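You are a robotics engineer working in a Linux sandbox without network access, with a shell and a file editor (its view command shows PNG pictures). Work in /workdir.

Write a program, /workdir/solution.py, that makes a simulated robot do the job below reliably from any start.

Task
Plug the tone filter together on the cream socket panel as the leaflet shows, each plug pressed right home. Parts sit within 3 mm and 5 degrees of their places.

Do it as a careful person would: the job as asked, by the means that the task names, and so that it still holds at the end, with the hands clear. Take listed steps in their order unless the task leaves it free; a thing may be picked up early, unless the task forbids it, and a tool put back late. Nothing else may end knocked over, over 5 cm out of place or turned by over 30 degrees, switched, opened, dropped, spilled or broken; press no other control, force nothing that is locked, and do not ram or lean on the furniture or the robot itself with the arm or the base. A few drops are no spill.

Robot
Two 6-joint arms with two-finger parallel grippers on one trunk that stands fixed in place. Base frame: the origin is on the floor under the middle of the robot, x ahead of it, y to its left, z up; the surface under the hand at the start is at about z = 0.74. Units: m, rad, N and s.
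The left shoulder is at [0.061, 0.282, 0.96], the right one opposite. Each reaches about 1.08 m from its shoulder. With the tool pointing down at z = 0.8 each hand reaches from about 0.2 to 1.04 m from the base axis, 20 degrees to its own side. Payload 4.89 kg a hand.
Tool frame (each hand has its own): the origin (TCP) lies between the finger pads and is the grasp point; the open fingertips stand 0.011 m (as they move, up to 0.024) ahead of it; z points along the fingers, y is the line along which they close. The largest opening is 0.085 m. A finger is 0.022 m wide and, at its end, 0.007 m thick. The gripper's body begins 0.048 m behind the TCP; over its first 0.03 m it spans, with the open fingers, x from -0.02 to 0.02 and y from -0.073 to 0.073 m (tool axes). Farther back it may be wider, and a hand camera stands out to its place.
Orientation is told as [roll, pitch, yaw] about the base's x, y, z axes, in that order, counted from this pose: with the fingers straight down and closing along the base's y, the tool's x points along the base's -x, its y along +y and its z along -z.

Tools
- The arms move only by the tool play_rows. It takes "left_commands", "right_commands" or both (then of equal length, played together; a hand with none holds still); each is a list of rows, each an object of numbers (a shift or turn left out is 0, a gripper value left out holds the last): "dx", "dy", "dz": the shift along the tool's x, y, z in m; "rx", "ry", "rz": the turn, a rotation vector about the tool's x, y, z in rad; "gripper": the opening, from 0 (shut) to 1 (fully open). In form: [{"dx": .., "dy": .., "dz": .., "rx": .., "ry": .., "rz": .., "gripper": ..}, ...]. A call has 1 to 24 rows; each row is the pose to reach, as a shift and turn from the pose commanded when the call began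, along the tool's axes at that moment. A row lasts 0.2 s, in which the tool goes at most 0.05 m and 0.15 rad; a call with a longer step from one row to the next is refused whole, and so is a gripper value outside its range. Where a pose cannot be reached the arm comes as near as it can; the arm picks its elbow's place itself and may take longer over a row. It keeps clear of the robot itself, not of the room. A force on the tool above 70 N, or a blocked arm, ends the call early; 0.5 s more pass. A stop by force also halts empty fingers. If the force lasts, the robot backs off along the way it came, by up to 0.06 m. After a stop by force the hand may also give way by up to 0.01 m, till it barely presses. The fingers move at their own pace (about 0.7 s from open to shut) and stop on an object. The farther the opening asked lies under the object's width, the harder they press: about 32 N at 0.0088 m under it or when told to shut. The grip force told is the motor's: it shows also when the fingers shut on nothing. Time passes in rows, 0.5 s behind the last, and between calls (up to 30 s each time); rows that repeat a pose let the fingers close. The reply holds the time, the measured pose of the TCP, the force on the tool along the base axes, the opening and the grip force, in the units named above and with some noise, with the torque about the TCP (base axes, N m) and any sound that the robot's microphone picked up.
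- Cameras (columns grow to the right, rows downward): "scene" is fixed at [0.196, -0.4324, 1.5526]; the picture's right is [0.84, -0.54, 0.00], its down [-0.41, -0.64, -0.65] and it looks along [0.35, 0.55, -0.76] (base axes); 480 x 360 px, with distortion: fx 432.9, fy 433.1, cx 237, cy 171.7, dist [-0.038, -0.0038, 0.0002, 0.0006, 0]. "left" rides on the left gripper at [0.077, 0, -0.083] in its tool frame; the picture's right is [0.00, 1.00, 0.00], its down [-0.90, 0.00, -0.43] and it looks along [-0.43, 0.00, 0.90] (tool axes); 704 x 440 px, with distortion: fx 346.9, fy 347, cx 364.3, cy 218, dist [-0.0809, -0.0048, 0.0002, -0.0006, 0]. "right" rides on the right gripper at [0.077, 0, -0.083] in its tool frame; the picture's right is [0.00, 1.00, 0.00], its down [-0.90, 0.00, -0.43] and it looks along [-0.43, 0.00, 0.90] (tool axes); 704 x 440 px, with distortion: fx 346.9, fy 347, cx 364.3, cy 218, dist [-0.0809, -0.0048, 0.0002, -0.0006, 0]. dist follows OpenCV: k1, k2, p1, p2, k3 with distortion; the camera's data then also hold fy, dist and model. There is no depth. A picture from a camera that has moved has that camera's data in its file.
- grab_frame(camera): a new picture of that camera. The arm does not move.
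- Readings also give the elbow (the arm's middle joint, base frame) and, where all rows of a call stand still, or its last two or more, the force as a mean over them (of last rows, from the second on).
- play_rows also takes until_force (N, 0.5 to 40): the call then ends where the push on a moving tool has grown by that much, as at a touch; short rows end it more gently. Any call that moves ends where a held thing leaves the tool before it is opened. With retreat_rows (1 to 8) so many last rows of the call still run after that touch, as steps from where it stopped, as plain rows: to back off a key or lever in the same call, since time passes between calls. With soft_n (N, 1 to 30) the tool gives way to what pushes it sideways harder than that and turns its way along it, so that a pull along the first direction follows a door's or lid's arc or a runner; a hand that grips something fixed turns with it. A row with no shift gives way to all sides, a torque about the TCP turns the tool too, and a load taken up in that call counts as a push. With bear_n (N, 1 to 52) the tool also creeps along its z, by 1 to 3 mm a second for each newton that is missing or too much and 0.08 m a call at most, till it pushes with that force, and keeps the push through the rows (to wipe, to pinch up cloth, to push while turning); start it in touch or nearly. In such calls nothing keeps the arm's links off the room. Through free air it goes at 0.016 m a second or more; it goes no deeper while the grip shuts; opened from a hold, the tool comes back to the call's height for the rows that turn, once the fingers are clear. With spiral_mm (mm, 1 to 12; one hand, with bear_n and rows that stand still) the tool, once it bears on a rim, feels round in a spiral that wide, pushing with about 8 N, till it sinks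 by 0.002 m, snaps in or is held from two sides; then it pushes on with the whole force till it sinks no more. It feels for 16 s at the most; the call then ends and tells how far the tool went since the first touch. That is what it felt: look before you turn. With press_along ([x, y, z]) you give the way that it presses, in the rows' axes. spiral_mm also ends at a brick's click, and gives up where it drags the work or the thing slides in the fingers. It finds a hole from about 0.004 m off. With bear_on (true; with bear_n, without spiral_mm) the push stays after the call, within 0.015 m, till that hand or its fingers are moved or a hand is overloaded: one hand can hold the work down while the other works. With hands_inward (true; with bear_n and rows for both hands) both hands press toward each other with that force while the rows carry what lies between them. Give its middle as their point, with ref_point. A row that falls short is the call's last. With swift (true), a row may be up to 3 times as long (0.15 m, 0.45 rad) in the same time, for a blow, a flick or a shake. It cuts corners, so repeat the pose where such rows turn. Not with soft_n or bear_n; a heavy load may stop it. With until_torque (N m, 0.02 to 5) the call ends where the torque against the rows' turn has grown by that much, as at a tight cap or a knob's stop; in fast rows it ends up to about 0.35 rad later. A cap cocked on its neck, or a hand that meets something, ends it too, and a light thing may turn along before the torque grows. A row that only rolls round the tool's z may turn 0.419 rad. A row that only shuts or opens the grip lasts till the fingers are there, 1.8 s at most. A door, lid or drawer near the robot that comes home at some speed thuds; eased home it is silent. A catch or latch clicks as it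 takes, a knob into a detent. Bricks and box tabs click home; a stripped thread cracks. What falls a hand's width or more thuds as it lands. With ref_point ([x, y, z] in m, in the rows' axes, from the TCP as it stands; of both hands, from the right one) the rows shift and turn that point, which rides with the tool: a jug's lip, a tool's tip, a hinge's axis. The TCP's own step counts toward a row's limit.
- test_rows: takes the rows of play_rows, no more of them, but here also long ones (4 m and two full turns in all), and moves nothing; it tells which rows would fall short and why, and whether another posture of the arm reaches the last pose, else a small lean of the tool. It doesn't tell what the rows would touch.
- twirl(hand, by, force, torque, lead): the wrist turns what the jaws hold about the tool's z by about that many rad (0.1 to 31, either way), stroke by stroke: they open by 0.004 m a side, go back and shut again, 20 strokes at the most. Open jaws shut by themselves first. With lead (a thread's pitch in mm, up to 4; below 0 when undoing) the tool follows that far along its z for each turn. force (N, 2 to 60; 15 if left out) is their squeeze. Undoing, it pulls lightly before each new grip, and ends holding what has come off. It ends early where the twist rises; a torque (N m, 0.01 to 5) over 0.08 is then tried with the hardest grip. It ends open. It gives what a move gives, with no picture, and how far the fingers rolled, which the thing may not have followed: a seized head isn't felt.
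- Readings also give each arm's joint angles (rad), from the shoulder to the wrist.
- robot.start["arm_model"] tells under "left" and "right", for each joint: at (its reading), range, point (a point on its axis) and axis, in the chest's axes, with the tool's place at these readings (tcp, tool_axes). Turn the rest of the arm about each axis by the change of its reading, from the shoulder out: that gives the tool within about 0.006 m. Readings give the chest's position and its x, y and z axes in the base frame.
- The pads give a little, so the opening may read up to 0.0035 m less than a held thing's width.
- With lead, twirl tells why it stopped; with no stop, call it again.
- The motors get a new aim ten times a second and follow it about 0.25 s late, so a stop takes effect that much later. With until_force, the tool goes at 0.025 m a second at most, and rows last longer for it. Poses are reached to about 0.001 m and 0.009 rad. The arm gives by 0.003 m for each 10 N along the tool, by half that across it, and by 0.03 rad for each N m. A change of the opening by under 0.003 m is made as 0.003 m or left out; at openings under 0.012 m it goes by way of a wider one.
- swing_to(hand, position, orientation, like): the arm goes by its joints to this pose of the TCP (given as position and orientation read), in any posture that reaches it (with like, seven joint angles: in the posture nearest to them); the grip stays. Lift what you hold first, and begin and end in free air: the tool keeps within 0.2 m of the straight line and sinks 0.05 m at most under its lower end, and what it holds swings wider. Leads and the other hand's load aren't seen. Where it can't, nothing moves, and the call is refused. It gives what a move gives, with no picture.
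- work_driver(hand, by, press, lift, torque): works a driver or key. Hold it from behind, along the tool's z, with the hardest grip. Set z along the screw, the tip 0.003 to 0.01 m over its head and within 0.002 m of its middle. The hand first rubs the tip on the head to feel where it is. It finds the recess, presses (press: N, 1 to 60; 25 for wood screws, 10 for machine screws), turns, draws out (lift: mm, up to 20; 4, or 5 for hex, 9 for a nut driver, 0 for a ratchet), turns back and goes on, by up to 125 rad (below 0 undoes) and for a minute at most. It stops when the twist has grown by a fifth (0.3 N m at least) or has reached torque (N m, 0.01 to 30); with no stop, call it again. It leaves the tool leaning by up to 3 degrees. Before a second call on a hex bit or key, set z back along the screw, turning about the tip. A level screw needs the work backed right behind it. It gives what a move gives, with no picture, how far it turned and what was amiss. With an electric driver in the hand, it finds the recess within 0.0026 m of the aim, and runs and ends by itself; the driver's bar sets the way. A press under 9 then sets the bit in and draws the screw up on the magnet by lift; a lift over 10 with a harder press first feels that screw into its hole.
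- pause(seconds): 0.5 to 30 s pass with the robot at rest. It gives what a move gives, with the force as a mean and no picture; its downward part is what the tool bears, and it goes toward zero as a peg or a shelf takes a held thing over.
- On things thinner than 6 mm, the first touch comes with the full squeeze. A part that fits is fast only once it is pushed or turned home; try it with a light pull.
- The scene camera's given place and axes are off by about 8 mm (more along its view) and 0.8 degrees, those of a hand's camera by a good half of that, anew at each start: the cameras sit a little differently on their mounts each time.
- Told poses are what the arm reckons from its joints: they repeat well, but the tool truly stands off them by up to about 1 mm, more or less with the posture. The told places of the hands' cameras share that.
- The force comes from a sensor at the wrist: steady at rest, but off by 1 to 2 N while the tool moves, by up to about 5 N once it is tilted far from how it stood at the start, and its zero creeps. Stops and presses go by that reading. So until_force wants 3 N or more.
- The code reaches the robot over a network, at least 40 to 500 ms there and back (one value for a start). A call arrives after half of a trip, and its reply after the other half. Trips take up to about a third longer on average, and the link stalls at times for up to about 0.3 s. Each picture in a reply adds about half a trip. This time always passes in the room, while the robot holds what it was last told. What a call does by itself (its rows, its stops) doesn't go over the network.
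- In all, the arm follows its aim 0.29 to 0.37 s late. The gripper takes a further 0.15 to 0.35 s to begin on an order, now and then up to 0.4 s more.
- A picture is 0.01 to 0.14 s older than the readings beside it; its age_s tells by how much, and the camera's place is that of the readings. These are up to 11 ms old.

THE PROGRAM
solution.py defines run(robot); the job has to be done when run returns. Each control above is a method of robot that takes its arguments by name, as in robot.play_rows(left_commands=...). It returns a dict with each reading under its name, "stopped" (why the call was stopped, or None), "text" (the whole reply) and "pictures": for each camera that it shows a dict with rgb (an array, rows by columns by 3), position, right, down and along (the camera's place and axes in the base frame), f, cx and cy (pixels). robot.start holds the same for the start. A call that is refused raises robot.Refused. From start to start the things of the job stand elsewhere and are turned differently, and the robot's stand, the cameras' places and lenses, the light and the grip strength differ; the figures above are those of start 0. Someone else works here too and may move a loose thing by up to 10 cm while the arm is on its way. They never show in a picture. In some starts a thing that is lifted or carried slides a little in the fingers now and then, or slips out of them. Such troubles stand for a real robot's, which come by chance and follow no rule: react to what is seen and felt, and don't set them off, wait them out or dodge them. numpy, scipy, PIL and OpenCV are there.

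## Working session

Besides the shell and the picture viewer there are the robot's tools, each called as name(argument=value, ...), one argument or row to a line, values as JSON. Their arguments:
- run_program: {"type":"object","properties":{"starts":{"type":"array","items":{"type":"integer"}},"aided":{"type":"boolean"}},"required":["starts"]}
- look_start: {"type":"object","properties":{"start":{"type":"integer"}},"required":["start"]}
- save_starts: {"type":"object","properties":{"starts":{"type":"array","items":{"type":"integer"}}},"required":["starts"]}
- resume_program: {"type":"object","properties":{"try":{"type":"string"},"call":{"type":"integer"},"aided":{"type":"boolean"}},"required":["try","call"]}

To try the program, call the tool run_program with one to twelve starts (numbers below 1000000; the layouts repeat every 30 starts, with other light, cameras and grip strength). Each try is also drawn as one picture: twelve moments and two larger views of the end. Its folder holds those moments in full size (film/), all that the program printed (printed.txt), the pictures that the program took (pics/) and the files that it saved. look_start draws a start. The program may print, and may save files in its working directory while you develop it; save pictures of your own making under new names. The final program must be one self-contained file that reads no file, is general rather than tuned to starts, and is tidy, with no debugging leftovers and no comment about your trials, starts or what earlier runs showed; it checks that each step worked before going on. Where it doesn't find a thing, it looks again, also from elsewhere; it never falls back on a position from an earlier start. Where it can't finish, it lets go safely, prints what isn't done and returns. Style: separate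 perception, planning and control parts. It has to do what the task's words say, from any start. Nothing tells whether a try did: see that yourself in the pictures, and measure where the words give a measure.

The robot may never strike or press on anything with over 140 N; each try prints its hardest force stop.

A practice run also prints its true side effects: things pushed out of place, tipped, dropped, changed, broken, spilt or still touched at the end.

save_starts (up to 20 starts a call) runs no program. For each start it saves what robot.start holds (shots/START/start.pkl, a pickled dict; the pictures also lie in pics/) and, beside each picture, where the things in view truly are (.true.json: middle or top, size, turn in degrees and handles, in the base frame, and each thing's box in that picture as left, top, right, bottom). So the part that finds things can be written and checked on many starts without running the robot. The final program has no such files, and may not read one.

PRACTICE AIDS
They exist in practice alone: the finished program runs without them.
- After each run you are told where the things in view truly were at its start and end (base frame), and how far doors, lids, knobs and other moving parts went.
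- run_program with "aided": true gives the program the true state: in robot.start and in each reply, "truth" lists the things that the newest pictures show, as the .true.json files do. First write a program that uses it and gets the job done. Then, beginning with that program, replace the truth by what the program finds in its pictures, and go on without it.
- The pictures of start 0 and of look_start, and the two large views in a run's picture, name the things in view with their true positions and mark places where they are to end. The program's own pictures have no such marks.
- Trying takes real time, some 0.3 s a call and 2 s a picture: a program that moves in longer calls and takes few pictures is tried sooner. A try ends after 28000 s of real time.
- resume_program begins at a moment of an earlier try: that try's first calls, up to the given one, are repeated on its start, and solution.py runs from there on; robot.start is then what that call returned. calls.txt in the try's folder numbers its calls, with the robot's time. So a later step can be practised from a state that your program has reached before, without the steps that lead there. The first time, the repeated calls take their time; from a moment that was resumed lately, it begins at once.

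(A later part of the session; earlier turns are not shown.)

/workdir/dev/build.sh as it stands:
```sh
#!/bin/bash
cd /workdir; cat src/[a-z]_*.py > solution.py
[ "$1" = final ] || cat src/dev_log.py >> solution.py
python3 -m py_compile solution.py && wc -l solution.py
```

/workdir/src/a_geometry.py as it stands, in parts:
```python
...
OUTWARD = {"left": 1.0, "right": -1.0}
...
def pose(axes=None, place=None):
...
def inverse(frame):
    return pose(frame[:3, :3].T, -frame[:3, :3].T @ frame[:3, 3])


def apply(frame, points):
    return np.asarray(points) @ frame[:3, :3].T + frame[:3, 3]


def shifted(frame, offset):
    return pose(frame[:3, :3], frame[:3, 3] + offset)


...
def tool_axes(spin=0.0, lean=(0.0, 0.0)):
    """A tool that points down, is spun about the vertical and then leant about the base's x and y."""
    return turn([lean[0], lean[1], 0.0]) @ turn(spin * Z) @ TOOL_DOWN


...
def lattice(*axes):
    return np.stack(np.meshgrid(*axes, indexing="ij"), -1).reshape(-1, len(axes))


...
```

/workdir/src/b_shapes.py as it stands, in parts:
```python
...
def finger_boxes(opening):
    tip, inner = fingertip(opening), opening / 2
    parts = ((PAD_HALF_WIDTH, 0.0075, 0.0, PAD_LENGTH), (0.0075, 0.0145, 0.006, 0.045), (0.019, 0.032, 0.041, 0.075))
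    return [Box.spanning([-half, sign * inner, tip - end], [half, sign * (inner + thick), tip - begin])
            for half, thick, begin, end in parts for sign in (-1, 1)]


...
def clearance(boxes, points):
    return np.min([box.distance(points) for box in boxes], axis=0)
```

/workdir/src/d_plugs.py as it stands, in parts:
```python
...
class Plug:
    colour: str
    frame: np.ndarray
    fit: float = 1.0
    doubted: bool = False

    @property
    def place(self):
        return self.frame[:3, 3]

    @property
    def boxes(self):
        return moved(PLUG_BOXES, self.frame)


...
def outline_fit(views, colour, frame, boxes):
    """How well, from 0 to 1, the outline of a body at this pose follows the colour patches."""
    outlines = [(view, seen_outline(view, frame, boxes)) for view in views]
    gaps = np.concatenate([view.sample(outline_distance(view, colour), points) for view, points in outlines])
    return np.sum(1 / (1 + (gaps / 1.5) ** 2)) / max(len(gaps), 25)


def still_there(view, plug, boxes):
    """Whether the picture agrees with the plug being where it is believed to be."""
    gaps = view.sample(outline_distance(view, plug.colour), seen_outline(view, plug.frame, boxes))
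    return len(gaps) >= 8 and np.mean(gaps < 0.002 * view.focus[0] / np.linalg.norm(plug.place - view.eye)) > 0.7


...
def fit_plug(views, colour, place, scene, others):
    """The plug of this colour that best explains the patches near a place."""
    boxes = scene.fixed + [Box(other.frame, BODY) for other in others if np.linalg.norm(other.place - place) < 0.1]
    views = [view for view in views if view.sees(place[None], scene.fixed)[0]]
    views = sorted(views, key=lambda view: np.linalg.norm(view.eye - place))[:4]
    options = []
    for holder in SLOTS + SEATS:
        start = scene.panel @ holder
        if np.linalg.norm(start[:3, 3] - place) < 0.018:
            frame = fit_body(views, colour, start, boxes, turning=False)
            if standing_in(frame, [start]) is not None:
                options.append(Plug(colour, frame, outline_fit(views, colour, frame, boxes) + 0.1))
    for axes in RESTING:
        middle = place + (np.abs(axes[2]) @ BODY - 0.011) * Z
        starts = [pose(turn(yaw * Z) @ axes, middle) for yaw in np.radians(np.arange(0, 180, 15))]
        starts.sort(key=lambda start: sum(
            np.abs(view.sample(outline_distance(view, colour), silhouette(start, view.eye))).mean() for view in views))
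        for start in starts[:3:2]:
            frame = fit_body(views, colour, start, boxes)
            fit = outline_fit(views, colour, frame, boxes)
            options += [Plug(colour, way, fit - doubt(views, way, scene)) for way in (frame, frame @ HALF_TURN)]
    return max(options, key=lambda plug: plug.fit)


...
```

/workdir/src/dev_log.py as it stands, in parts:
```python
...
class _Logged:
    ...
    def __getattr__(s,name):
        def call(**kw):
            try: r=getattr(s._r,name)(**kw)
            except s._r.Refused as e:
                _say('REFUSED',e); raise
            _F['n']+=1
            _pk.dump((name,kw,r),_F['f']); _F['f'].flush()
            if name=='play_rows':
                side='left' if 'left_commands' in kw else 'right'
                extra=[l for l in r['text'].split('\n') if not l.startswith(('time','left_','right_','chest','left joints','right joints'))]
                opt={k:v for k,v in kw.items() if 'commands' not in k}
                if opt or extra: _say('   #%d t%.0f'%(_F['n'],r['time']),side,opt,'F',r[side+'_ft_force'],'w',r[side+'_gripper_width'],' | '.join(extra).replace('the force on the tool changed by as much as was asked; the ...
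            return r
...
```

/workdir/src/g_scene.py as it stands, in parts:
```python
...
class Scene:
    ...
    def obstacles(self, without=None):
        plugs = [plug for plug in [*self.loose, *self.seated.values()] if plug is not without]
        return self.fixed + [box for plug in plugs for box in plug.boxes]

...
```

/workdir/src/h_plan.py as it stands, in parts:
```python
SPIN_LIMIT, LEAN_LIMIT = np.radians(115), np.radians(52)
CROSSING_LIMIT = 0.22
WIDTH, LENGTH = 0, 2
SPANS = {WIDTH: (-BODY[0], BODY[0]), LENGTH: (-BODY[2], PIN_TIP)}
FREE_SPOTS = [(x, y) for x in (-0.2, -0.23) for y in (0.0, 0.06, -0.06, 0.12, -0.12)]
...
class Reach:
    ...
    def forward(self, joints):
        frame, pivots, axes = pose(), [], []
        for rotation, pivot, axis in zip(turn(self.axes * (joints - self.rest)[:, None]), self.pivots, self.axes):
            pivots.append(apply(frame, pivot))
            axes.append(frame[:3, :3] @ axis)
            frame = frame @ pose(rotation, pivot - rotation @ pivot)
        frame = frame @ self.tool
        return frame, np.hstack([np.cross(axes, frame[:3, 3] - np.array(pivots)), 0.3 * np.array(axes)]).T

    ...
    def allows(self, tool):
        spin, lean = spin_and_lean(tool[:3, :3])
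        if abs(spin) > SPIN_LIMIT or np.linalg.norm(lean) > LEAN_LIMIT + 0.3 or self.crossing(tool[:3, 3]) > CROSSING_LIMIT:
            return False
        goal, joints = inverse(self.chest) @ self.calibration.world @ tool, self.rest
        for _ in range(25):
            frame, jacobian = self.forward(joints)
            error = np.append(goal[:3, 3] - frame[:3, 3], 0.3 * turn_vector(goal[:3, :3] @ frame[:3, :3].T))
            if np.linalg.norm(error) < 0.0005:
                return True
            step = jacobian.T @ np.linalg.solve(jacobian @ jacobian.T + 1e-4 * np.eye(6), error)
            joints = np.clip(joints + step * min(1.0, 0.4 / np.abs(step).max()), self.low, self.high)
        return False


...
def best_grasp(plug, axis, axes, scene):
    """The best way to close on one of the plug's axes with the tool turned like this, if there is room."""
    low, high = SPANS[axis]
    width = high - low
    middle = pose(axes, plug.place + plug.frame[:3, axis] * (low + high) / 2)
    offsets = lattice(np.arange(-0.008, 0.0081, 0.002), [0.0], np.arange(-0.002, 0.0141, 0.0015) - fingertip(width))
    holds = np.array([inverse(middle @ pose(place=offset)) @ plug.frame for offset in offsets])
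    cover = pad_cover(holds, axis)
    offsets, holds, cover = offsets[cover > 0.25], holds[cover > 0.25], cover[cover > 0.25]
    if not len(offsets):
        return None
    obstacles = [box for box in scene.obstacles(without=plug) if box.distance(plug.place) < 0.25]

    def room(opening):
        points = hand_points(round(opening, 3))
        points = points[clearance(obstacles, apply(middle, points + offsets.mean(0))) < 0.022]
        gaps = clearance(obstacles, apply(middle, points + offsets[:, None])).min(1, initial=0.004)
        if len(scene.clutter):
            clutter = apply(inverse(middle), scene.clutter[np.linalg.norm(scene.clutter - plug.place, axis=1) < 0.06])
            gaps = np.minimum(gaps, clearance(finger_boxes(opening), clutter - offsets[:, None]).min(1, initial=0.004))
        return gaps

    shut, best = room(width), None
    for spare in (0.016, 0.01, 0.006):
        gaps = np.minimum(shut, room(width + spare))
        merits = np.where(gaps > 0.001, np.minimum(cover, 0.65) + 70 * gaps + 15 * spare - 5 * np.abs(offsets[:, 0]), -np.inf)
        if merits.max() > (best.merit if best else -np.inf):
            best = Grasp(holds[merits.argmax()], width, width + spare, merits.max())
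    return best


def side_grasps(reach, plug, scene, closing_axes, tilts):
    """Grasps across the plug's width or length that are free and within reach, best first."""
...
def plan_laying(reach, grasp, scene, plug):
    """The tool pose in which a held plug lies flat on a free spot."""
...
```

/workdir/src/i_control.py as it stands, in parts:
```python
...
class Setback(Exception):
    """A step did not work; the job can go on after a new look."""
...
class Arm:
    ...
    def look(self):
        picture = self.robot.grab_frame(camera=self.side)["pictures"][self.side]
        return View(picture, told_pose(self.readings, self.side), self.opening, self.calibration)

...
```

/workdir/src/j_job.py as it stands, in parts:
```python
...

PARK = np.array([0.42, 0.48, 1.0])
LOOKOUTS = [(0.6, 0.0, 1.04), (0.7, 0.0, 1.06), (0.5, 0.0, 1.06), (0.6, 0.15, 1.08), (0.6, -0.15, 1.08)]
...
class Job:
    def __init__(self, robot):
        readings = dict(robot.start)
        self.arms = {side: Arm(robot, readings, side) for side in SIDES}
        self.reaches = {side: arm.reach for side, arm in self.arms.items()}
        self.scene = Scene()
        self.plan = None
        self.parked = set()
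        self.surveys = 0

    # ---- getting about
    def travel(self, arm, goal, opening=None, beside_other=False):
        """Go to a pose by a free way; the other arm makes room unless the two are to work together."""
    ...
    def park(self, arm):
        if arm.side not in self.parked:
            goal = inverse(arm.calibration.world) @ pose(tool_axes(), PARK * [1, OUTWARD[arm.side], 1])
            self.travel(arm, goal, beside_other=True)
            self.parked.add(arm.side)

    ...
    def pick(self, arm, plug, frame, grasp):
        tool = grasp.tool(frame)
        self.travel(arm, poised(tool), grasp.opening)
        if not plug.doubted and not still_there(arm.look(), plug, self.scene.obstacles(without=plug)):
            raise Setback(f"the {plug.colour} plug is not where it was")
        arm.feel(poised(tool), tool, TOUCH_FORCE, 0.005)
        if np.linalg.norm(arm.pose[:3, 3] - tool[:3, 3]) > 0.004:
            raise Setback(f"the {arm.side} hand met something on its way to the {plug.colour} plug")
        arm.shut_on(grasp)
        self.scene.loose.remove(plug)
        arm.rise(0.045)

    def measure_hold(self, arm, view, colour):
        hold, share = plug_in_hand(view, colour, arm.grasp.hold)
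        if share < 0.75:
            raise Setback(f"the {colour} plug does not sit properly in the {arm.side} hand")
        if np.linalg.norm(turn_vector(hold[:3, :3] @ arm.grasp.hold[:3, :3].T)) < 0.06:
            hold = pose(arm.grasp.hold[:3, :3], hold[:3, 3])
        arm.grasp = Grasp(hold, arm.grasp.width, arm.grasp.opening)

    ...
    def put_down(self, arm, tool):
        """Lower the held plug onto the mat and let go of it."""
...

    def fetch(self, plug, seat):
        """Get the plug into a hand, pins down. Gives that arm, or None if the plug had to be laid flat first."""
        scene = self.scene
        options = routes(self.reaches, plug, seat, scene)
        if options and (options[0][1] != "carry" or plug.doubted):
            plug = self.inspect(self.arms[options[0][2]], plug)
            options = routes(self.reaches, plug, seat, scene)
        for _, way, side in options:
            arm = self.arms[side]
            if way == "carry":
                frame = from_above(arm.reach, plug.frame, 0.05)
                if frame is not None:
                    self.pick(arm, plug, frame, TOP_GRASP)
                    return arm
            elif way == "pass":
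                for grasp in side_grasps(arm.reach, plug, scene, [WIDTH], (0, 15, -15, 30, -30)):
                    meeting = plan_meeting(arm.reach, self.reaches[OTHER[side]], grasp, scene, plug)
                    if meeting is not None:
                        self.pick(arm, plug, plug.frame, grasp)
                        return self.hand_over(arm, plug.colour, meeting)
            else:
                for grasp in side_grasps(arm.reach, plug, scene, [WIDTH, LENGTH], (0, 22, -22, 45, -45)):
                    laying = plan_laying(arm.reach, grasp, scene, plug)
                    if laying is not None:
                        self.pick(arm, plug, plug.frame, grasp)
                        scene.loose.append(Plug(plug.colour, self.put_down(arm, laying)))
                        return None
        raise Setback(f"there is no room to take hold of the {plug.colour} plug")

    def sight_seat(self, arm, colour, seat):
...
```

View /workdir/tmp/m.png

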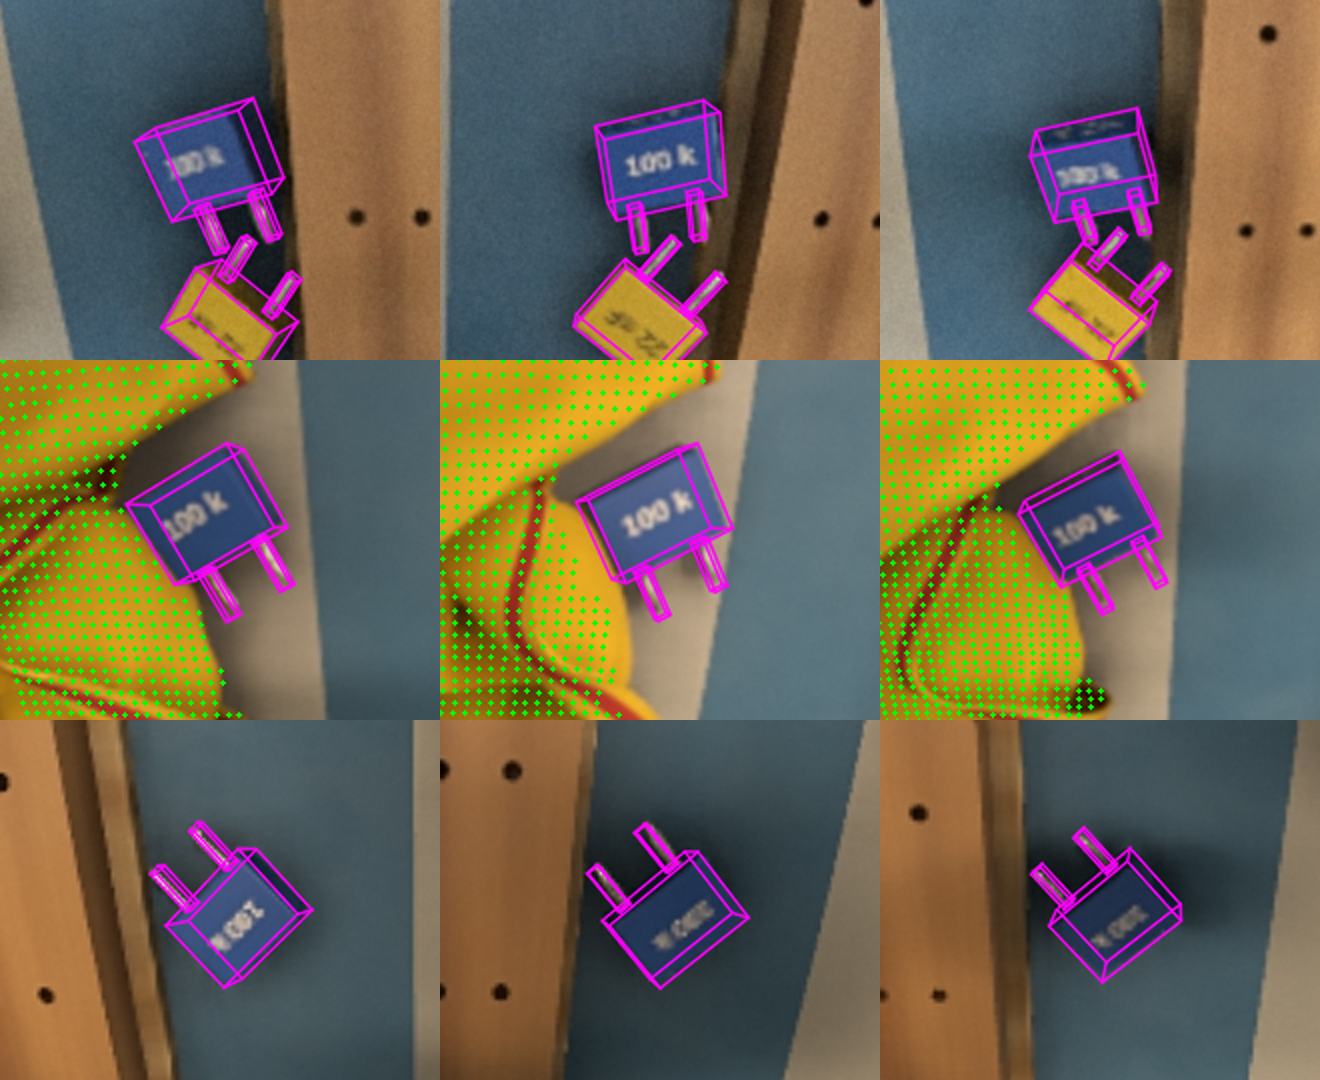

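```bash
cd /workdir; python3 - <<'E'
import re
def sub(f,a,b,n=1):
    s=open('src/'+f).read(); assert s.count(a)>=1,(f,a); open('src/'+f,'w').write(s.replace(a,b) if n==0 else s.replace(a,b,n))
# wall
sub('h_plan.py','CROSSING_LIMIT = 0.22\n','CROSSING_LIMIT = 0.22\nWALL_LIMIT = -0.54  # a wall stands to the right of the table: no joint goes beyond this y\n')
sub('h_plan.py','''        return frame, np.hstack([np.cross(axes, frame[:3, 3] - np.array(pivots)), 0.3 * np.array(axes)]).T''',
'''        return frame, np.array(pivots), np.array(axes)''')
sub('h_plan.py','''        goal, joints = inverse(self.chest) @ self.calibration.world @ tool, self.rest
        for _ in range(25):
            frame, jacobian = self.forward(joints)
''','''        chest = inverse(self.calibration.world) @ self.chest
        goal, joints = inverse(chest) @ tool, self.rest
        for _ in range(25):
            frame, pivots, axes = self.forward(joints)
''')
sub('h_plan.py','''                return True
            step =''','''                return apply(chest, pivots[3:])[:, 1].min() > WALL_LIMIT
            jacobian = np.hstack([np.cross(axes, frame[:3, 3] - pivots), 0.3 * axes]).T
            step =''')
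sub('j_job.py','PARK = np.array([0.42, 0.48, 1.0])','PARK_AHEAD, PARK_ASIDE, PARK_HEIGHT = 0.42, 0.38, 1.0')
sub('j_job.py','''            goal = inverse(arm.calibration.world) @ pose(tool_axes(), PARK * [1, OUTWARD[arm.side], 1])
            self.travel(arm, goal, beside_other=True)''','''            world = arm.calibration.world
            place = [PARK_AHEAD, world[1, 3] + PARK_ASIDE * OUTWARD[arm.side], PARK_HEIGHT]
            self.travel(arm, inverse(world) @ pose(tool_axes(), place), beside_other=True)''')
# snap racked plugs
sub('d_plugs.py','''                options.append(Plug(colour, frame, outline_fit(views, colour, frame, boxes) + 0.1))''',
'''                raised = frame[2, 3] - start[2, 3]
                options.append(Plug(colour, shifted(start, raised * (raised > 0.004) * Z),
                                    outline_fit(views, colour, frame, boxes) + 0.1))''')
sub('d_plugs.py','    doubted: bool = False\n','')
sub('j_job.py','''        if not plug.doubted and not still_there(arm.look(), plug, self.scene.obstacles(without=plug)):
            raise''','''        found_again = any(np.linalg.norm(plug.place - place) < 0.004 for place in self.doubted)
        if not found_again and not still_there(arm.look(), plug, self.scene.obstacles(without=plug)):
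            self.doubted.append(plug.place)
            raise''')
sub('j_job.py','''        self.surveys = 0
''','''        self.doubted = []
        self.surveys = 0
''')
sub('j_job.py','if options and (options[0][1] != "carry" or plug.doubted):','if options and options[0][1] != "carry":')
sub('j_job.py','''        if share < 0.75:
            raise Setback(f"the {colour} plug does not sit properly in the {arm.side} hand")
''','''        if share < 0.75:
            return
''')
# neighbours
sub('j_job.py','''            else:
                for grasp in side_grasps(arm.reach, plug, scene, [WIDTH, LENGTH], (0, 22, -22, 45, -45)):
                    laying = plan_laying(arm.reach, grasp, scene, plug)
                    if laying is not None:
                        self.pick(arm, plug, plug.frame, grasp)
                        scene.loose.append(Plug(plug.colour, self.put_down(arm, laying)))
                        return None
        raise''','''            elif self.lay_aside(arm, plug):
                return None
        for other in sorted(scene.loose, key=lambda other: np.linalg.norm(other.place - plug.place)):
            if options and other is not plug and np.linalg.norm(other.place - plug.place) < 0.07:
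                if self.lay_aside(self.arms[options[0][2]], other):
                    return None
        raise''')
sub('j_job.py','''    def fetch(self, plug, seat):
        """Get the plug into a hand, pins down. Gives that arm, or None if the plug had to be laid flat first."""''',
'''    def lay_aside(self, arm, plug):
        """Lay a loose plug flat on a free spot; tells whether there was a way to."""
        for grasp in side_grasps(arm.reach, plug, self.scene, [WIDTH, LENGTH], (0, 22, -22, 45, -45)):
            laying = plan_laying(arm.reach, grasp, self.scene, plug)
            if laying is not None:
                self.pick(arm, plug, plug.frame, grasp)
                self.scene.loose.append(Plug(plug.colour, self.put_down(arm, laying)))
                return True
        return False

    def fetch(self, plug, seat):
        """Get the plug into a hand, pins down. Gives that arm, or None if it or a neighbour was laid aside first."""''')
# soft clutter, wider offsets
sub('h_plan.py','''    offsets = lattice(np.arange(-0.008, 0.0081, 0.002), [0.0],''','''    offsets = lattice(np.arange(-0.014, 0.0141, 0.002), [0.0],''')
sub('h_plan.py','''        gaps = clearance(obstacles, apply(middle, points + offsets[:, None])).min(1, initial=0.004)
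        if len(scene.clutter):
            clutter = apply(inverse(middle), scene.clutter[np.linalg.norm(scene.clutter - plug.place, axis=1) < 0.06])
            gaps = np.minimum(gaps, clearance(finger_boxes(opening), clutter - offsets[:, None]).min(1, initial=0.004))
        return gaps
''','''        return clearance(obstacles, apply(middle, points + offsets[:, None])).min(1, initial=0.004)

    def tangle(opening):
        clutter = apply(inverse(middle), scene.clutter[np.linalg.norm(scene.clutter - plug.place, axis=1) < 0.06])
        return (clearance(finger_boxes(opening), clutter - offsets[:, None]) < 0.002).sum(1)
''')
sub('h_plan.py','''        merits = np.where(gaps > 0.001, np.minimum(cover, 0.65) + 70 * gaps + 15 * spare - 5 * np.abs(offsets[:, 0]), -np.inf)
''','''        merits = np.minimum(cover, 0.65) + 70 * gaps + 15 * spare - 5 * np.abs(offsets[:, 0]) - 0.03 * tangle(width + spare)
        merits[gaps < 0.001] = -np.inf
''')
sub('h_plan.py','< 0.022]','< 0.026]')
sub('dev_log.py',"'chest','left joints'","'chest','hardest press','left joints'")
E
python3 tmp/t12.py
```

```text
2 seats ['lr', 'lr', 'lr', 'lr', 'lr', 'lr', 'lr', 'lr', 'lr', 'lr', 'lr', 'lr']
   close blue 0.642 0.281 0 lay [-2.   8.  13.6] [-0. -1. -0.] 0.042 0.048 0.64 [-1.52 -0.    0.  ] 14.9
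   close green 0.483 -0.249 0 pass [ 2.  0. 19.] [-1.    0.   -0.03] 0.034 0.05 1.14 [-0.44 -0.    0.  ] 2.5
   close green 0.761 0.213 0 pass [ 2.  0. 25.] [ 1.   -0.   -0.05] 0.034 0.05 0.66 [1.49 0.02 0.26] 7.3
   close red 0.520 0.298 111 pass [ 2.  0. 19.] [ 1.   -0.    0.04] 0.034 0.05 1.08 [1.24 0.01 0.04] 5.0
   close yellow 0.659 -0.306 0 pass [ 4.   0.  20.5] [-0.99  0.   -0.13] 0.034 0.05 0.87 [-0.81  0.06 -0.07] 3.7
   close yellow 0.700 0.281 0 pass [ 2. -0. 19.] [ 1.    0.   -0.03] 0.034 0.04 0.91 [ 1.34 -0.01 -0.05] 7.9
12 seats ['lr', 'lr', 'lr', 'lr', 'lr', 'lr', 'lr', 'lr', 'lr', 'lr', 'lr', 'lr']
   close blue 0.579 -0.342 9 NONE 15.9
   close green 0.424 -0.284 0 pass [ 2. -0. 19.] [ 1.   -0.    0.02] 0.034 0.05 1.13 [-0.07  0.04 -0.  ] 3.3
   close red 0.425 -0.185 0 pass [ 2.   0.  20.5] [-1.    0.    0.03] 0.034 0.05 1.09 [0.21 0.1  0.02] 3.6
   close red 0.462 0.187 0 lay [-2.  -8.  15.1] [0. 1. 0.] 0.042 0.058 0.98 [-0.    0.11 -0.  ] 19.1
   close yellow 0.620 -0.340 0 pass [10. -0. 16.] [ 0.99  0.   -0.13] 0.034 0.04 0.52 [-0.66 -0.02 -0.31] 5.3
   close yellow 0.638 0.229 0 pass [ 2.  0. 19.] [-0.99  0.   -0.13] 0.034 0.05 1.1 [-1.47  0.01 -0.08] 7.7
14 seats ['lr', 'lr', 'lr', 'lr', 'lr', 'lr', 'lr', 'lr', 'lr', 'lr', 'lr', 'lr']
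   close blue 0.600 -0.434 2085 pass [ 4.   0.  23.5] [-0.99 -0.   -0.17] 0.034 0.04 0.21 [ 0.48 -0.09 -0.05] 3.2
   close blue 0.611 0.239 0 pass [ 8.   0.  20.5] [ 1.   -0.   -0.08] 0.034 0.05 0.8 [ 0.75  0.16 -0.21] 4.2
   close green 0.492 -0.335 0 pass [-2.  0. 19.] [-1.    0.    0.04] 0.034 0.05 1.12 [-1.11  0.03 -0.05] 3.4
   close red 0.485 0.176 0 pass [-2.  0. 19.] [ 0.99 -0.   -0.15] 0.034 0.05 1.08 [ 0.8  -0.05 -0.05] 2.8
   close red 0.491 -0.166 0 pass [-2. -0. 19.] [-1.    0.   -0.09] 0.034 0.05 1.12 [0.93 0.01 0.01] 3.0
15 seats ['lr', 'lr', 'lr', 'lr', 'lr', 'lr', 'lr', 'lr', 'lr', 'lr', 'lr', 'lr']
   close blue 0.562 -0.256 27 pass [ 2.  0. 19.] [-1.    0.   -0.01] 0.034 0.05 0.93 [-0.88  0.06 -0.07] 4.3
   close blue 0.573 0.344 0 pass [ 4.   0.  17.5] [1. 0. 0.] 0.034 0.04 0.83 [ 0.09 -0.02 -0.  ] 3.7
   close green 0.490 -0.253 60 lay [ 8.   0.  20.5] [-0.73  0.   -0.69] 0.034 0.05 0.69 [-1.43 -0.77 -0.15] 5.3
   close green 0.736 0.217 0 pass [ 2.  0. 19.] [-1.    0.   -0.06] 0.034 0.05 1.12 [0.29 0.07 0.02] 2.8
   close red 0.451 -0.086 0 pass [-2.  0. 19.] [-0.99  0.   -0.1 ] 0.034 0.05 1.04 [ 0.76 -0.04 -0.04] 3.0
22 seats ['lr', 'lr', 'lr', 'r', 'lr', 'lr', 'lr', 'lr', 'lr', 'lr', 'lr', 'lr']
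   close blue 0.659 0.196 0 pass [ 0.  -0.  17.5] [ 1.   -0.   -0.09] 0.034 0.04 0.96 [-1.57 -0.    0.  ] 8.7
   close green 0.588 -0.392 3 pass [-4.  -0.  17.5] [-1. -0.  0.] 0.034 0.05 0.96 [-0.03  0.24 -0.01] 3.1
   close green 0.808 0.101 0 lay [ 2.   8.  13.6] [-0. -1. -0.] 0.042 0.058 0.98 [-0.01  0.02 -0.  ] 20.8
   close red 0.550 -0.246 0 pass [-2.   0.  20.5] [ 1.   -0.    0.01] 0.034 0.05 1.05 [0.19 0.12 0.02] 3.5
   close red 0.593 0.183 0 pass [10.  0. 22.] [ 1.    0.   -0.08] 0.034 0.044 0.48 [ 0.58 -0.03 -0.02] 3.8
   close yellow 0.725 -0.393 0 lay [-6.  -8.  16.6] [ 0.  1. -0.] 0.042 0.058 0.82 [ 1.19 -0.01 -0.01] 14.8
24 seats ['lr', 'lr', 'lr', 'lr', 'lr', 'lr', 'lr', 'lr', 'lr', 'lr', 'lr', 'lr']
   close blue 0.649 -0.310 90 pass [ 2.  0. 19.] [-1.   -0.    0.05] 0.034 0.05 1.12 [1.36 0.01 0.03] 6.1
   close blue 0.652 0.293 0 pass [10.  0. 22.] [-1.    0.   -0.03] 0.034 0.04 0.5 [0.77 0.05 0.05] 4.0
   close green 0.487 -0.291 0 pass [ 2.  0. 19.] [ 1. -0. -0.] 0.034 0.05 1.13 [0.38 0.03 0.01] 3.0
   close green 0.764 0.104 0 pass [ 6.  -0.  23.5] [ 1.   -0.   -0.02] 0.034 0.05 0.57 [1.29 0.01 0.04] 8.5
   close red 0.512 -0.157 0 pass [ 0.   0.  23.5] [-0.99 -0.   -0.16] 0.034 0.05 0.67 [ 1.5  -0.02 -0.28] 7.0
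   close red 0.582 0.292 0 lay [-2.   8.  18.1] [-0. -1. -0.] 0.042 0.052 0.72 [1.57 0.   0.02] 13.0
```

```bash
cd /workdir; dev/build.sh
```

```text
1629 solution.py
```

run_program(
  starts=[0,2,12,14,15,22],
)

```text
start 0: the program ran to its end; ended at 623 s after 321 calls; force stops 0; side effects: none; picture: runs/010_start0/film.png
truly, at the start (base frame, m): red capacitor plug middle [0.473, 0.302, 0.748], turned -33.0 degrees; blue resistor plug middle [0.585, 0.229, 0.775], turned -90.0 degrees; black link plug middle [0.585, 0.167, 0.775], turned -90.0 degrees; yellow capacitor plug middle [0.523, 0.167, 0.775], turned -90.0 degrees; green resistor plug middle [0.706, 0.194, 0.753], turned -2.0 degrees; yellow capacitor plug middle [0.633, 0.3, 0.748], turned -22.0 degrees; blue resistor plug middle [0.585, -0.239, 0.775], turned -90.0 degrees; yellow capacitor plug middle [0.647, -0.177, 0.775], turned -90.0 degrees; yellow capacitor plug middle [0.647, -0.239, 0.775], turned -90.0 degrees; black link plug middle [0.585, -0.177, 0.775], turned -90.0 degrees; red capacitor plug middle [0.444, -0.151, 0.748], turned 95.0 degrees; green resistor plug middle [0.473, -0.258, 0.757], turned 91.0 degrees; bulged capacitor middle [0.5, 0.41, 0.775], turned -90.0 degrees; steel thumb nut middle [0.495, 0.533, 0.858], turned -90.0 degrees; small plywood block middle [0.5, 0.41, 0.749], turned -90.0 degrees; yellow duster middle [0.545, -0.456, 0.758], its own corners [[0.592, -0.43, 0.741], [0.633, -0.507, 0.752], [0.457, -0.463, 0.741], [0.438, -0.383, 0.742]], 24% lying open
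truly, at the end (base frame, m): red capacitor plug middle [0.538, -0.043, 0.788], turned 0.0 degrees; blue resistor plug middle [0.642, 0.023, 0.788], turned -90.0 degrees; black link plug middle [0.538, 0.014, 0.788], turned 0.0 degrees; yellow capacitor plug middle [0.538, 0.071, 0.788], turned 0.0 degrees; green resistor plug middle [0.538, -0.1, 0.788], turned 0.0 degrees; yellow capacitor plug middle [0.595, 0.014, 0.788], turned 0.0 degrees; blue resistor plug middle [0.595, -0.043, 0.788], turned 180.0 degrees; yellow capacitor plug middle [0.595, -0.1, 0.788], turned 180.0 degrees; yellow capacitor plug middle [0.642, -0.091, 0.788], turned -90.0 degrees; black link plug middle [0.642, -0.033, 0.788], turned -90.0 degrees; red capacitor plug middle [0.642, 0.08, 0.788], turned 90.0 degrees; green resistor plug middle [0.595, 0.071, 0.788], turned 180.0 degrees; steel thumb nut middle [0.495, 0.533, 0.858], turned -90.0 degrees; bulged capacitor middle [0.5, 0.41, 0.775], turned -90.0 degrees; small plywood block middle [0.5, 0.41, 0.749], turned -90.0 degrees; yellow duster middle [0.545, -0.456, 0.758], its own corners [[0.592, -0.43, 0.741], [0.633, -0.507, 0.752], [0.457, -0.463, 0.741], [0.438, -0.383, 0.742]], 24% lying open
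back row, place 1: the plug slipped out of the right hand; looking again.
All plugs are pressed home.

start 2: the program ran to its end; ended at 723 s after 376 calls; force stops 0; side effects: none; picture: runs/010_start2/film.png
truly, at the start (base frame, m): red capacitor plug middle [0.52, 0.298, 0.748], turned 160.0 degrees; blue resistor plug middle [0.642, 0.281, 0.753], turned 91.0 degrees; black link plug middle [0.635, 0.167, 0.775], turned -90.0 degrees; yellow capacitor plug middle [0.573, 0.167, 0.775], turned -90.0 degrees; green resistor plug middle [0.761, 0.213, 0.752], turned 177.0 degrees; yellow capacitor plug middle [0.7, 0.281, 0.75], turned 166.0 degrees; blue resistor plug middle [0.635, -0.239, 0.775], turned -90.0 degrees; yellow capacitor plug middle [0.697, -0.177, 0.775], turned -90.0 degrees; yellow capacitor plug middle [0.659, -0.306, 0.748], turned -139.0 degrees; black link plug middle [0.635, -0.177, 0.775], turned -90.0 degrees; red capacitor plug middle [0.573, -0.177, 0.775], turned -90.0 degrees; green resistor plug middle [0.483, -0.249, 0.748], turned -116.0 degrees; yellow duster middle [0.595, -0.456, 0.758], its own corners [[0.642, -0.429, 0.741], [0.683, -0.507, 0.752], [0.507, -0.463, 0.741], [0.488, -0.382, 0.742]], 24% lying open; bulged capacitor middle [0.55, 0.41, 0.775], turned -90.0 degrees; steel thumb nut middle [0.545, 0.533, 0.858], turned -90.0 degrees; small plywood block middle [0.55, 0.41, 0.749], turned -90.0 degrees
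truly, at the end (base frame, m): red capacitor plug middle [0.588, -0.043, 0.788], turned 0.0 degrees; blue resistor plug middle [0.645, -0.043, 0.788], turned 0.0 degrees; black link plug middle [0.588, 0.014, 0.788], turned 0.0 degrees; yellow capacitor plug middle [0.645, 0.014, 0.788], turned 0.0 degrees; green resistor plug middle [0.589, -0.1, 0.788], turned 0.0 degrees; yellow capacitor plug middle [0.646, -0.1, 0.788], turned 0.0 degrees; blue resistor plug middle [0.693, 0.024, 0.788], turned -90.0 degrees; yellow capacitor plug middle [0.693, -0.09, 0.788], turned -90.0 degrees; yellow capacitor plug middle [0.588, 0.071, 0.788], turned -180.0 degrees; black link plug middle [0.693, -0.033, 0.788], turned -90.0 degrees; red capacitor plug middle [0.693, 0.081, 0.788], turned -90.0 degrees; green resistor plug middle [0.645, 0.071, 0.788], turned -180.0 degrees; steel thumb nut middle [0.545, 0.533, 0.858], turned -90.0 degrees; bulged capacitor middle [0.55, 0.41, 0.775], turned -90.0 degrees; small plywood block middle [0.55, 0.41, 0.749], turned -90.0 degrees; yellow duster middle [0.595, -0.456, 0.758], its own corners [[0.642, -0.429, 0.741], [0.683, -0.507, 0.752], [0.507, -0.463, 0.741], [0.488, -0.382, 0.742]], 24% lying open
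middle row, place 1: the right hand did not close on the plug; looking again.
front row, place 4: the plug slipped out of the left hand; looking again.
All plugs are pressed home.

start 12: the program ran to its end; ended at 769 s after 353 calls; force stops 0; side effects: none; picture: runs/010_start12/film.png
truly, at the start (base frame, m): red capacitor plug middle [0.462, 0.187, 0.753], turned -1.0 degrees; blue resistor plug middle [0.585, 0.179, 0.775], turned -90.0 degrees; black link plug middle [0.585, 0.117, 0.775], turned -90.0 degrees; yellow capacitor plug middle [0.523, 0.117, 0.775], turned -90.0 degrees; green resistor plug middle [0.647, 0.117, 0.775], turned -90.0 degrees; yellow capacitor plug middle [0.638, 0.229, 0.75], turned -174.0 degrees; blue resistor plug middle [0.579, -0.342, 0.752], turned -73.0 degrees; yellow capacitor plug middle [0.647, -0.227, 0.775], turned -90.0 degrees; yellow capacitor plug middle [0.62, -0.34, 0.753], turned 55.0 degrees; black link plug middle [0.585, -0.227, 0.775], turned -90.0 degrees; red capacitor plug middle [0.425, -0.185, 0.748], turned -78.0 degrees; green resistor plug middle [0.424, -0.284, 0.748], turned 85.0 degrees; yellow duster middle [0.545, -0.506, 0.758], its own corners [[0.592, -0.479, 0.741], [0.633, -0.557, 0.752], [0.457, -0.513, 0.741], [0.438, -0.432, 0.742]], 24% lying open; cream socket panel middle [0.585, -0.055, 0.766], turned -90.0 degrees; plug-in kit board middle [0.585, -0.055, 0.755], turned -90.0 degrees; tone filter leaflet middle [0.875, -0.064, 0.873], turned -93.0 degrees
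truly, at the end (base frame, m): red capacitor plug middle [0.538, -0.093, 0.788], turned 0.0 degrees; blue resistor plug middle [0.643, -0.026, 0.788], turned -90.0 degrees; black link plug middle [0.538, -0.036, 0.788], turned 0.0 degrees; yellow capacitor plug middle [0.595, -0.036, 0.788], turned 0.0 degrees; green resistor plug middle [0.538, -0.15, 0.788], turned 0.0 degrees; yellow capacitor plug middle [0.595, -0.15, 0.788], turned 0.0 degrees; blue resistor plug middle [0.595, -0.093, 0.788], turned 0.0 degrees; yellow capacitor plug middle [0.643, -0.14, 0.788], turned -90.0 degrees; yellow capacitor plug middle [0.538, 0.021, 0.788], turned -180.0 degrees; black link plug middle [0.643, -0.083, 0.788], turned -90.0 degrees; red capacitor plug middle [0.643, 0.031, 0.788], turned 90.0 degrees; green resistor plug middle [0.595, 0.021, 0.788], turned -180.0 degrees; steel thumb nut middle [0.495, 0.483, 0.858], turned -90.0 degrees; bulged capacitor middle [0.5, 0.36, 0.775], turned -90.0 degrees; small plywood block middle [0.5, 0.36, 0.749], turned -90.0 degrees; yellow duster middle [0.545, -0.506, 0.758], its own corners [[0.592, -0.479, 0.741], [0.633, -0.557, 0.752], [0.457, -0.513, 0.741], [0.438, -0.432, 0.742]], 24% lying open
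front row, place 2: the black plug is not where it was; looking again.
All plugs are pressed home.

start 14: the program ran to its end; ended at 578 s after 285 calls; force stops 0; side effects: none; picture: runs/010_start14/film.png
truly, at the start (base frame, m): red capacitor plug middle [0.485, 0.176, 0.748], turned 137.0 degrees; blue resistor plug middle [0.611, 0.239, 0.748], turned 132.0 degrees; black link plug middle [0.635, 0.117, 0.775], turned -90.0 degrees; yellow capacitor plug middle [0.573, 0.117, 0.775], turned -90.0 degrees; green resistor plug middle [0.697, 0.117, 0.775], turned -90.0 degrees; yellow capacitor plug middle [0.697, 0.179, 0.775], turned -90.0 degrees; blue resistor plug middle [0.6, -0.434, 0.748], turned 119.0 degrees; yellow capacitor plug middle [0.697, -0.227, 0.775], turned -90.0 degrees; yellow capacitor plug middle [0.697, -0.289, 0.775], turned -90.0 degrees; black link plug middle [0.635, -0.227, 0.775], turned -90.0 degrees; red capacitor plug middle [0.491, -0.166, 0.748], turned -37.0 degrees; green resistor plug middle [0.492, -0.335, 0.748], turned -154.0 degrees; cream socket panel middle [0.635, -0.055, 0.766], turned -90.0 degrees; plug-in kit board middle [0.635, -0.055, 0.755], turned -90.0 degrees; bulged capacitor middle [0.55, 0.36, 0.775], turned -90.0 degrees; small plywood block middle [0.55, 0.36, 0.749], turned -90.0 degrees
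truly, at the end (base frame, m): red capacitor plug middle [0.587, -0.093, 0.788], turned 0.0 degrees; blue resistor plug middle [0.644, -0.093, 0.788], turned 0.0 degrees; black link plug middle [0.587, -0.036, 0.788], turned 0.0 degrees; yellow capacitor plug middle [0.644, -0.036, 0.788], turned 0.0 degrees; green resistor plug middle [0.587, -0.15, 0.788], turned 0.0 degrees; yellow capacitor plug middle [0.587, 0.021, 0.788], turned 0.0 degrees; blue resistor plug middle [0.692, -0.027, 0.788], turned -90.0 degrees; yellow capacitor plug middle [0.644, -0.15, 0.788], turned -180.0 degrees; yellow capacitor plug middle [0.692, -0.141, 0.788], turned -90.0 degrees; black link plug middle [0.692, -0.084, 0.788], turned -90.0 degrees; red capacitor plug middle [0.692, 0.03, 0.788], turned 90.0 degrees; green resistor plug middle [0.644, 0.021, 0.788], turned -180.0 degrees; bulged capacitor middle [0.55, 0.36, 0.775], turned -90.0 degrees; small plywood block middle [0.55, 0.36, 0.749], turned -90.0 degrees; yellow duster middle [0.595, -0.506, 0.757], its own corners [[0.647, -0.481, 0.741], [0.683, -0.557, 0.751], [0.507, -0.513, 0.741], [0.488, -0.432, 0.742]], 24% lying open; green capacitor cover middle [0.545, 0.565, 0.821], turned -90.0 degrees
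All plugs are pressed home.

start 15: the program ran to its end; ended at 429 s after 225 calls; force stops 4, the hardest at 95 N; side effects: tone plug2 is still touched; tone plug9 is still touched; picture: runs/010_start15/film.png
truly, at the start (base frame, m): red capacitor plug middle [0.523, 0.279, 0.775], turned -90.0 degrees; blue resistor plug middle [0.573, 0.344, 0.748], turned 96.0 degrees; black link plug middle [0.585, 0.217, 0.775], turned -90.0 degrees; yellow capacitor plug middle [0.523, 0.217, 0.775], turned -90.0 degrees; green resistor plug middle [0.736, 0.217, 0.748], turned -74.0 degrees; yellow capacitor plug middle [0.647, 0.279, 0.775], turned -90.0 degrees; blue resistor plug middle [0.562, -0.256, 0.748], turned -142.0 degrees; yellow capacitor plug middle [0.647, -0.127, 0.775], turned -90.0 degrees; yellow capacitor plug middle [0.647, -0.189, 0.775], turned -90.0 degrees; black link plug middle [0.585, -0.127, 0.775], turned -90.0 degrees; red capacitor plug middle [0.451, -0.086, 0.748], turned -46.0 degrees; green resistor plug middle [0.49, -0.253, 0.761], turned 9.0 degrees; bulged capacitor middle [0.5, 0.46, 0.775], turned -90.0 degrees; yellow duster middle [0.545, -0.406, 0.758], its own corners [[0.592, -0.38, 0.741], [0.633, -0.457, 0.752], [0.457, -0.413, 0.741], [0.438, -0.333, 0.742]], 24% lying open; steel thumb nut middle [0.495, 0.583, 0.858], turned -90.0 degrees; small plywood block middle [0.5, 0.46, 0.749], turned -90.0 degrees
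truly, at the end (base frame, m): red capacitor plug middle [0.251, 0.053, 0.781], turned -7.0 degrees; blue resistor plug middle [0.573, 0.344, 0.748], turned 96.0 degrees; black link plug middle [0.395, 0.044, 0.824], turned 0.0 degrees; yellow capacitor plug middle [0.522, 0.217, 0.775], turned -90.0 degrees; green resistor plug middle [0.736, 0.217, 0.748], turned -74.0 degrees; yellow capacitor plug middle [0.646, 0.279, 0.775], turned -90.0 degrees; blue resistor plug middle [0.307, 0.046, 0.781], turned 173.0 degrees; yellow capacitor plug middle [0.646, -0.127, 0.775], turned -90.0 degrees; yellow capacitor plug middle [0.419, 0.031, 0.783], turned -7.0 degrees; black link plug middle [0.37, 0.036, 0.794], turned 51.0 degrees; green resistor plug middle [0.49, -0.253, 0.761], turned 9.0 degrees; cream socket panel middle [0.328, -0.016, 0.765], turned -7.0 degrees; plug-in kit board middle [0.584, 0.045, 0.755], turned -90.0 degrees; yellow duster middle [0.545, -0.406, 0.758], its own corners [[0.592, -0.38, 0.741], [0.633, -0.457, 0.752], [0.457, -0.413, 0.741], [0.438, -0.333, 0.742]], 24% lying open; bulged capacitor middle [0.5, 0.46, 0.775], turned -90.0 degrees; small plywood block middle [0.5, 0.46, 0.749], turned -90.0 degrees
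back row, place 3: the plug is not seen in its seat.
back row, place 3: the sockets are not to be seen; looking again.
While recovering: the left arm did not get to its goal.
back row, place 3: the sockets are not to be seen; looking again.
While recovering: the left arm was stopped: stopped in row 2 (left hand): the force on the tool passed its limit at 95 N (the readings are from after the stop); the commanded pose is now the measured one.
While recovering: the left arm was stopped: stopped in row 2 (left hand): the force on the tool passed its limit at 92 N (the readings are from after the stop); the commanded pose is now the measured one.
While recovering: the left arm was stopped: stopped in row 4 (left hand): the force on the tool passed its limit at 70 N (the readings are from after the stop); the commanded pose is now the measured one.
Stopping: the hands cannot be freed.
While clearing the hands: the left arm was stopped: stopped in row 2 (left hand): the force on the tool passed its limit at 84 N (the readings are from after the stop); the commanded pose is now the measured one.
Not done: back row, place 3; middle row, place 1; middle row, place 2; middle row, place 3; middle row, place 4; front row, place 1; front row, place 2; front row, place 3; front row, place 4.

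start 22: the program ran to its end; ended at 975 s after 510 calls; force stops 0; side effects: none; picture: runs/010_start22/film.png
truly, at the start (base frame, m): red capacitor plug middle [0.593, 0.183, 0.75], turned 124.0 degrees; blue resistor plug middle [0.659, 0.196, 0.748], turned -1.0 degrees; black link plug middle [0.685, 0.067, 0.775], turned -90.0 degrees; yellow capacitor plug middle [0.623, 0.067, 0.775], turned -90.0 degrees; green resistor plug middle [0.808, 0.101, 0.753], turned -180.0 degrees; yellow capacitor plug middle [0.747, 0.129, 0.775], turned -90.0 degrees; blue resistor plug middle [0.685, -0.339, 0.775], turned -90.0 degrees; yellow capacitor plug middle [0.747, -0.277, 0.775], turned -90.0 degrees; yellow capacitor plug middle [0.725, -0.393, 0.752], turned 69.0 degrees; black link plug middle [0.685, -0.277, 0.775], turned -90.0 degrees; red capacitor plug middle [0.55, -0.246, 0.748], turned 100.0 degrees; green resistor plug middle [0.588, -0.392, 0.752], turned -91.0 degrees; bulged capacitor middle [0.6, 0.31, 0.775], turned -90.0 degrees; steel thumb nut middle [0.595, 0.433, 0.858], turned -90.0 degrees; small plywood block middle [0.6, 0.31, 0.749], turned -90.0 degrees; cream socket panel middle [0.685, -0.105, 0.766], turned -90.0 degrees
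truly, at the end (base frame, m): red capacitor plug middle [0.629, -0.144, 0.788], turned -179.0 degrees; blue resistor plug middle [0.686, -0.143, 0.788], turned 1.0 degrees; black link plug middle [0.629, -0.087, 0.788], turned 1.0 degrees; yellow capacitor plug middle [0.687, -0.2, 0.788], turned -179.0 degrees; green resistor plug middle [0.63, -0.201, 0.788], turned 0.0 degrees; yellow capacitor plug middle [0.686, -0.086, 0.788], turned 1.0 degrees; blue resistor plug middle [0.733, -0.076, 0.788], turned -89.0 degrees; yellow capacitor plug middle [0.734, -0.19, 0.788], turned -89.0 degrees; yellow capacitor plug middle [0.628, -0.03, 0.788], turned -179.0 degrees; black link plug middle [0.734, -0.133, 0.788], turned -89.0 degrees; red capacitor plug middle [0.733, -0.019, 0.788], turned 91.0 degrees; green resistor plug middle [0.685, -0.029, 0.788], turned -179.0 degrees; steel thumb nut middle [0.595, 0.433, 0.858], turned -90.0 degrees; bulged capacitor middle [0.6, 0.31, 0.775], turned -90.0 degrees; small plywood block middle [0.6, 0.31, 0.749], turned -90.0 degrees; yellow duster middle [0.645, -0.556, 0.758], its own corners [[0.692, -0.529, 0.741], [0.733, -0.607, 0.752], [0.557, -0.563, 0.741], [0.538, -0.482, 0.742]], 24% lying open
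back row, place 2: the blue plug is not where it was; looking again.
middle row, place 2: the yellow plug is not where it was; looking again.
middle row, place 3: the left hand did not close on the plug; looking again.
middle row, place 4: the yellow plug is not where it was; looking again.
front row, place 2: the black plug is not where it was; looking again.
front row, place 3: the plug slipped out of the left hand; looking again.
front row, place 3: the plug slipped out of the right hand; looking again.
All plugs are pressed home.
```

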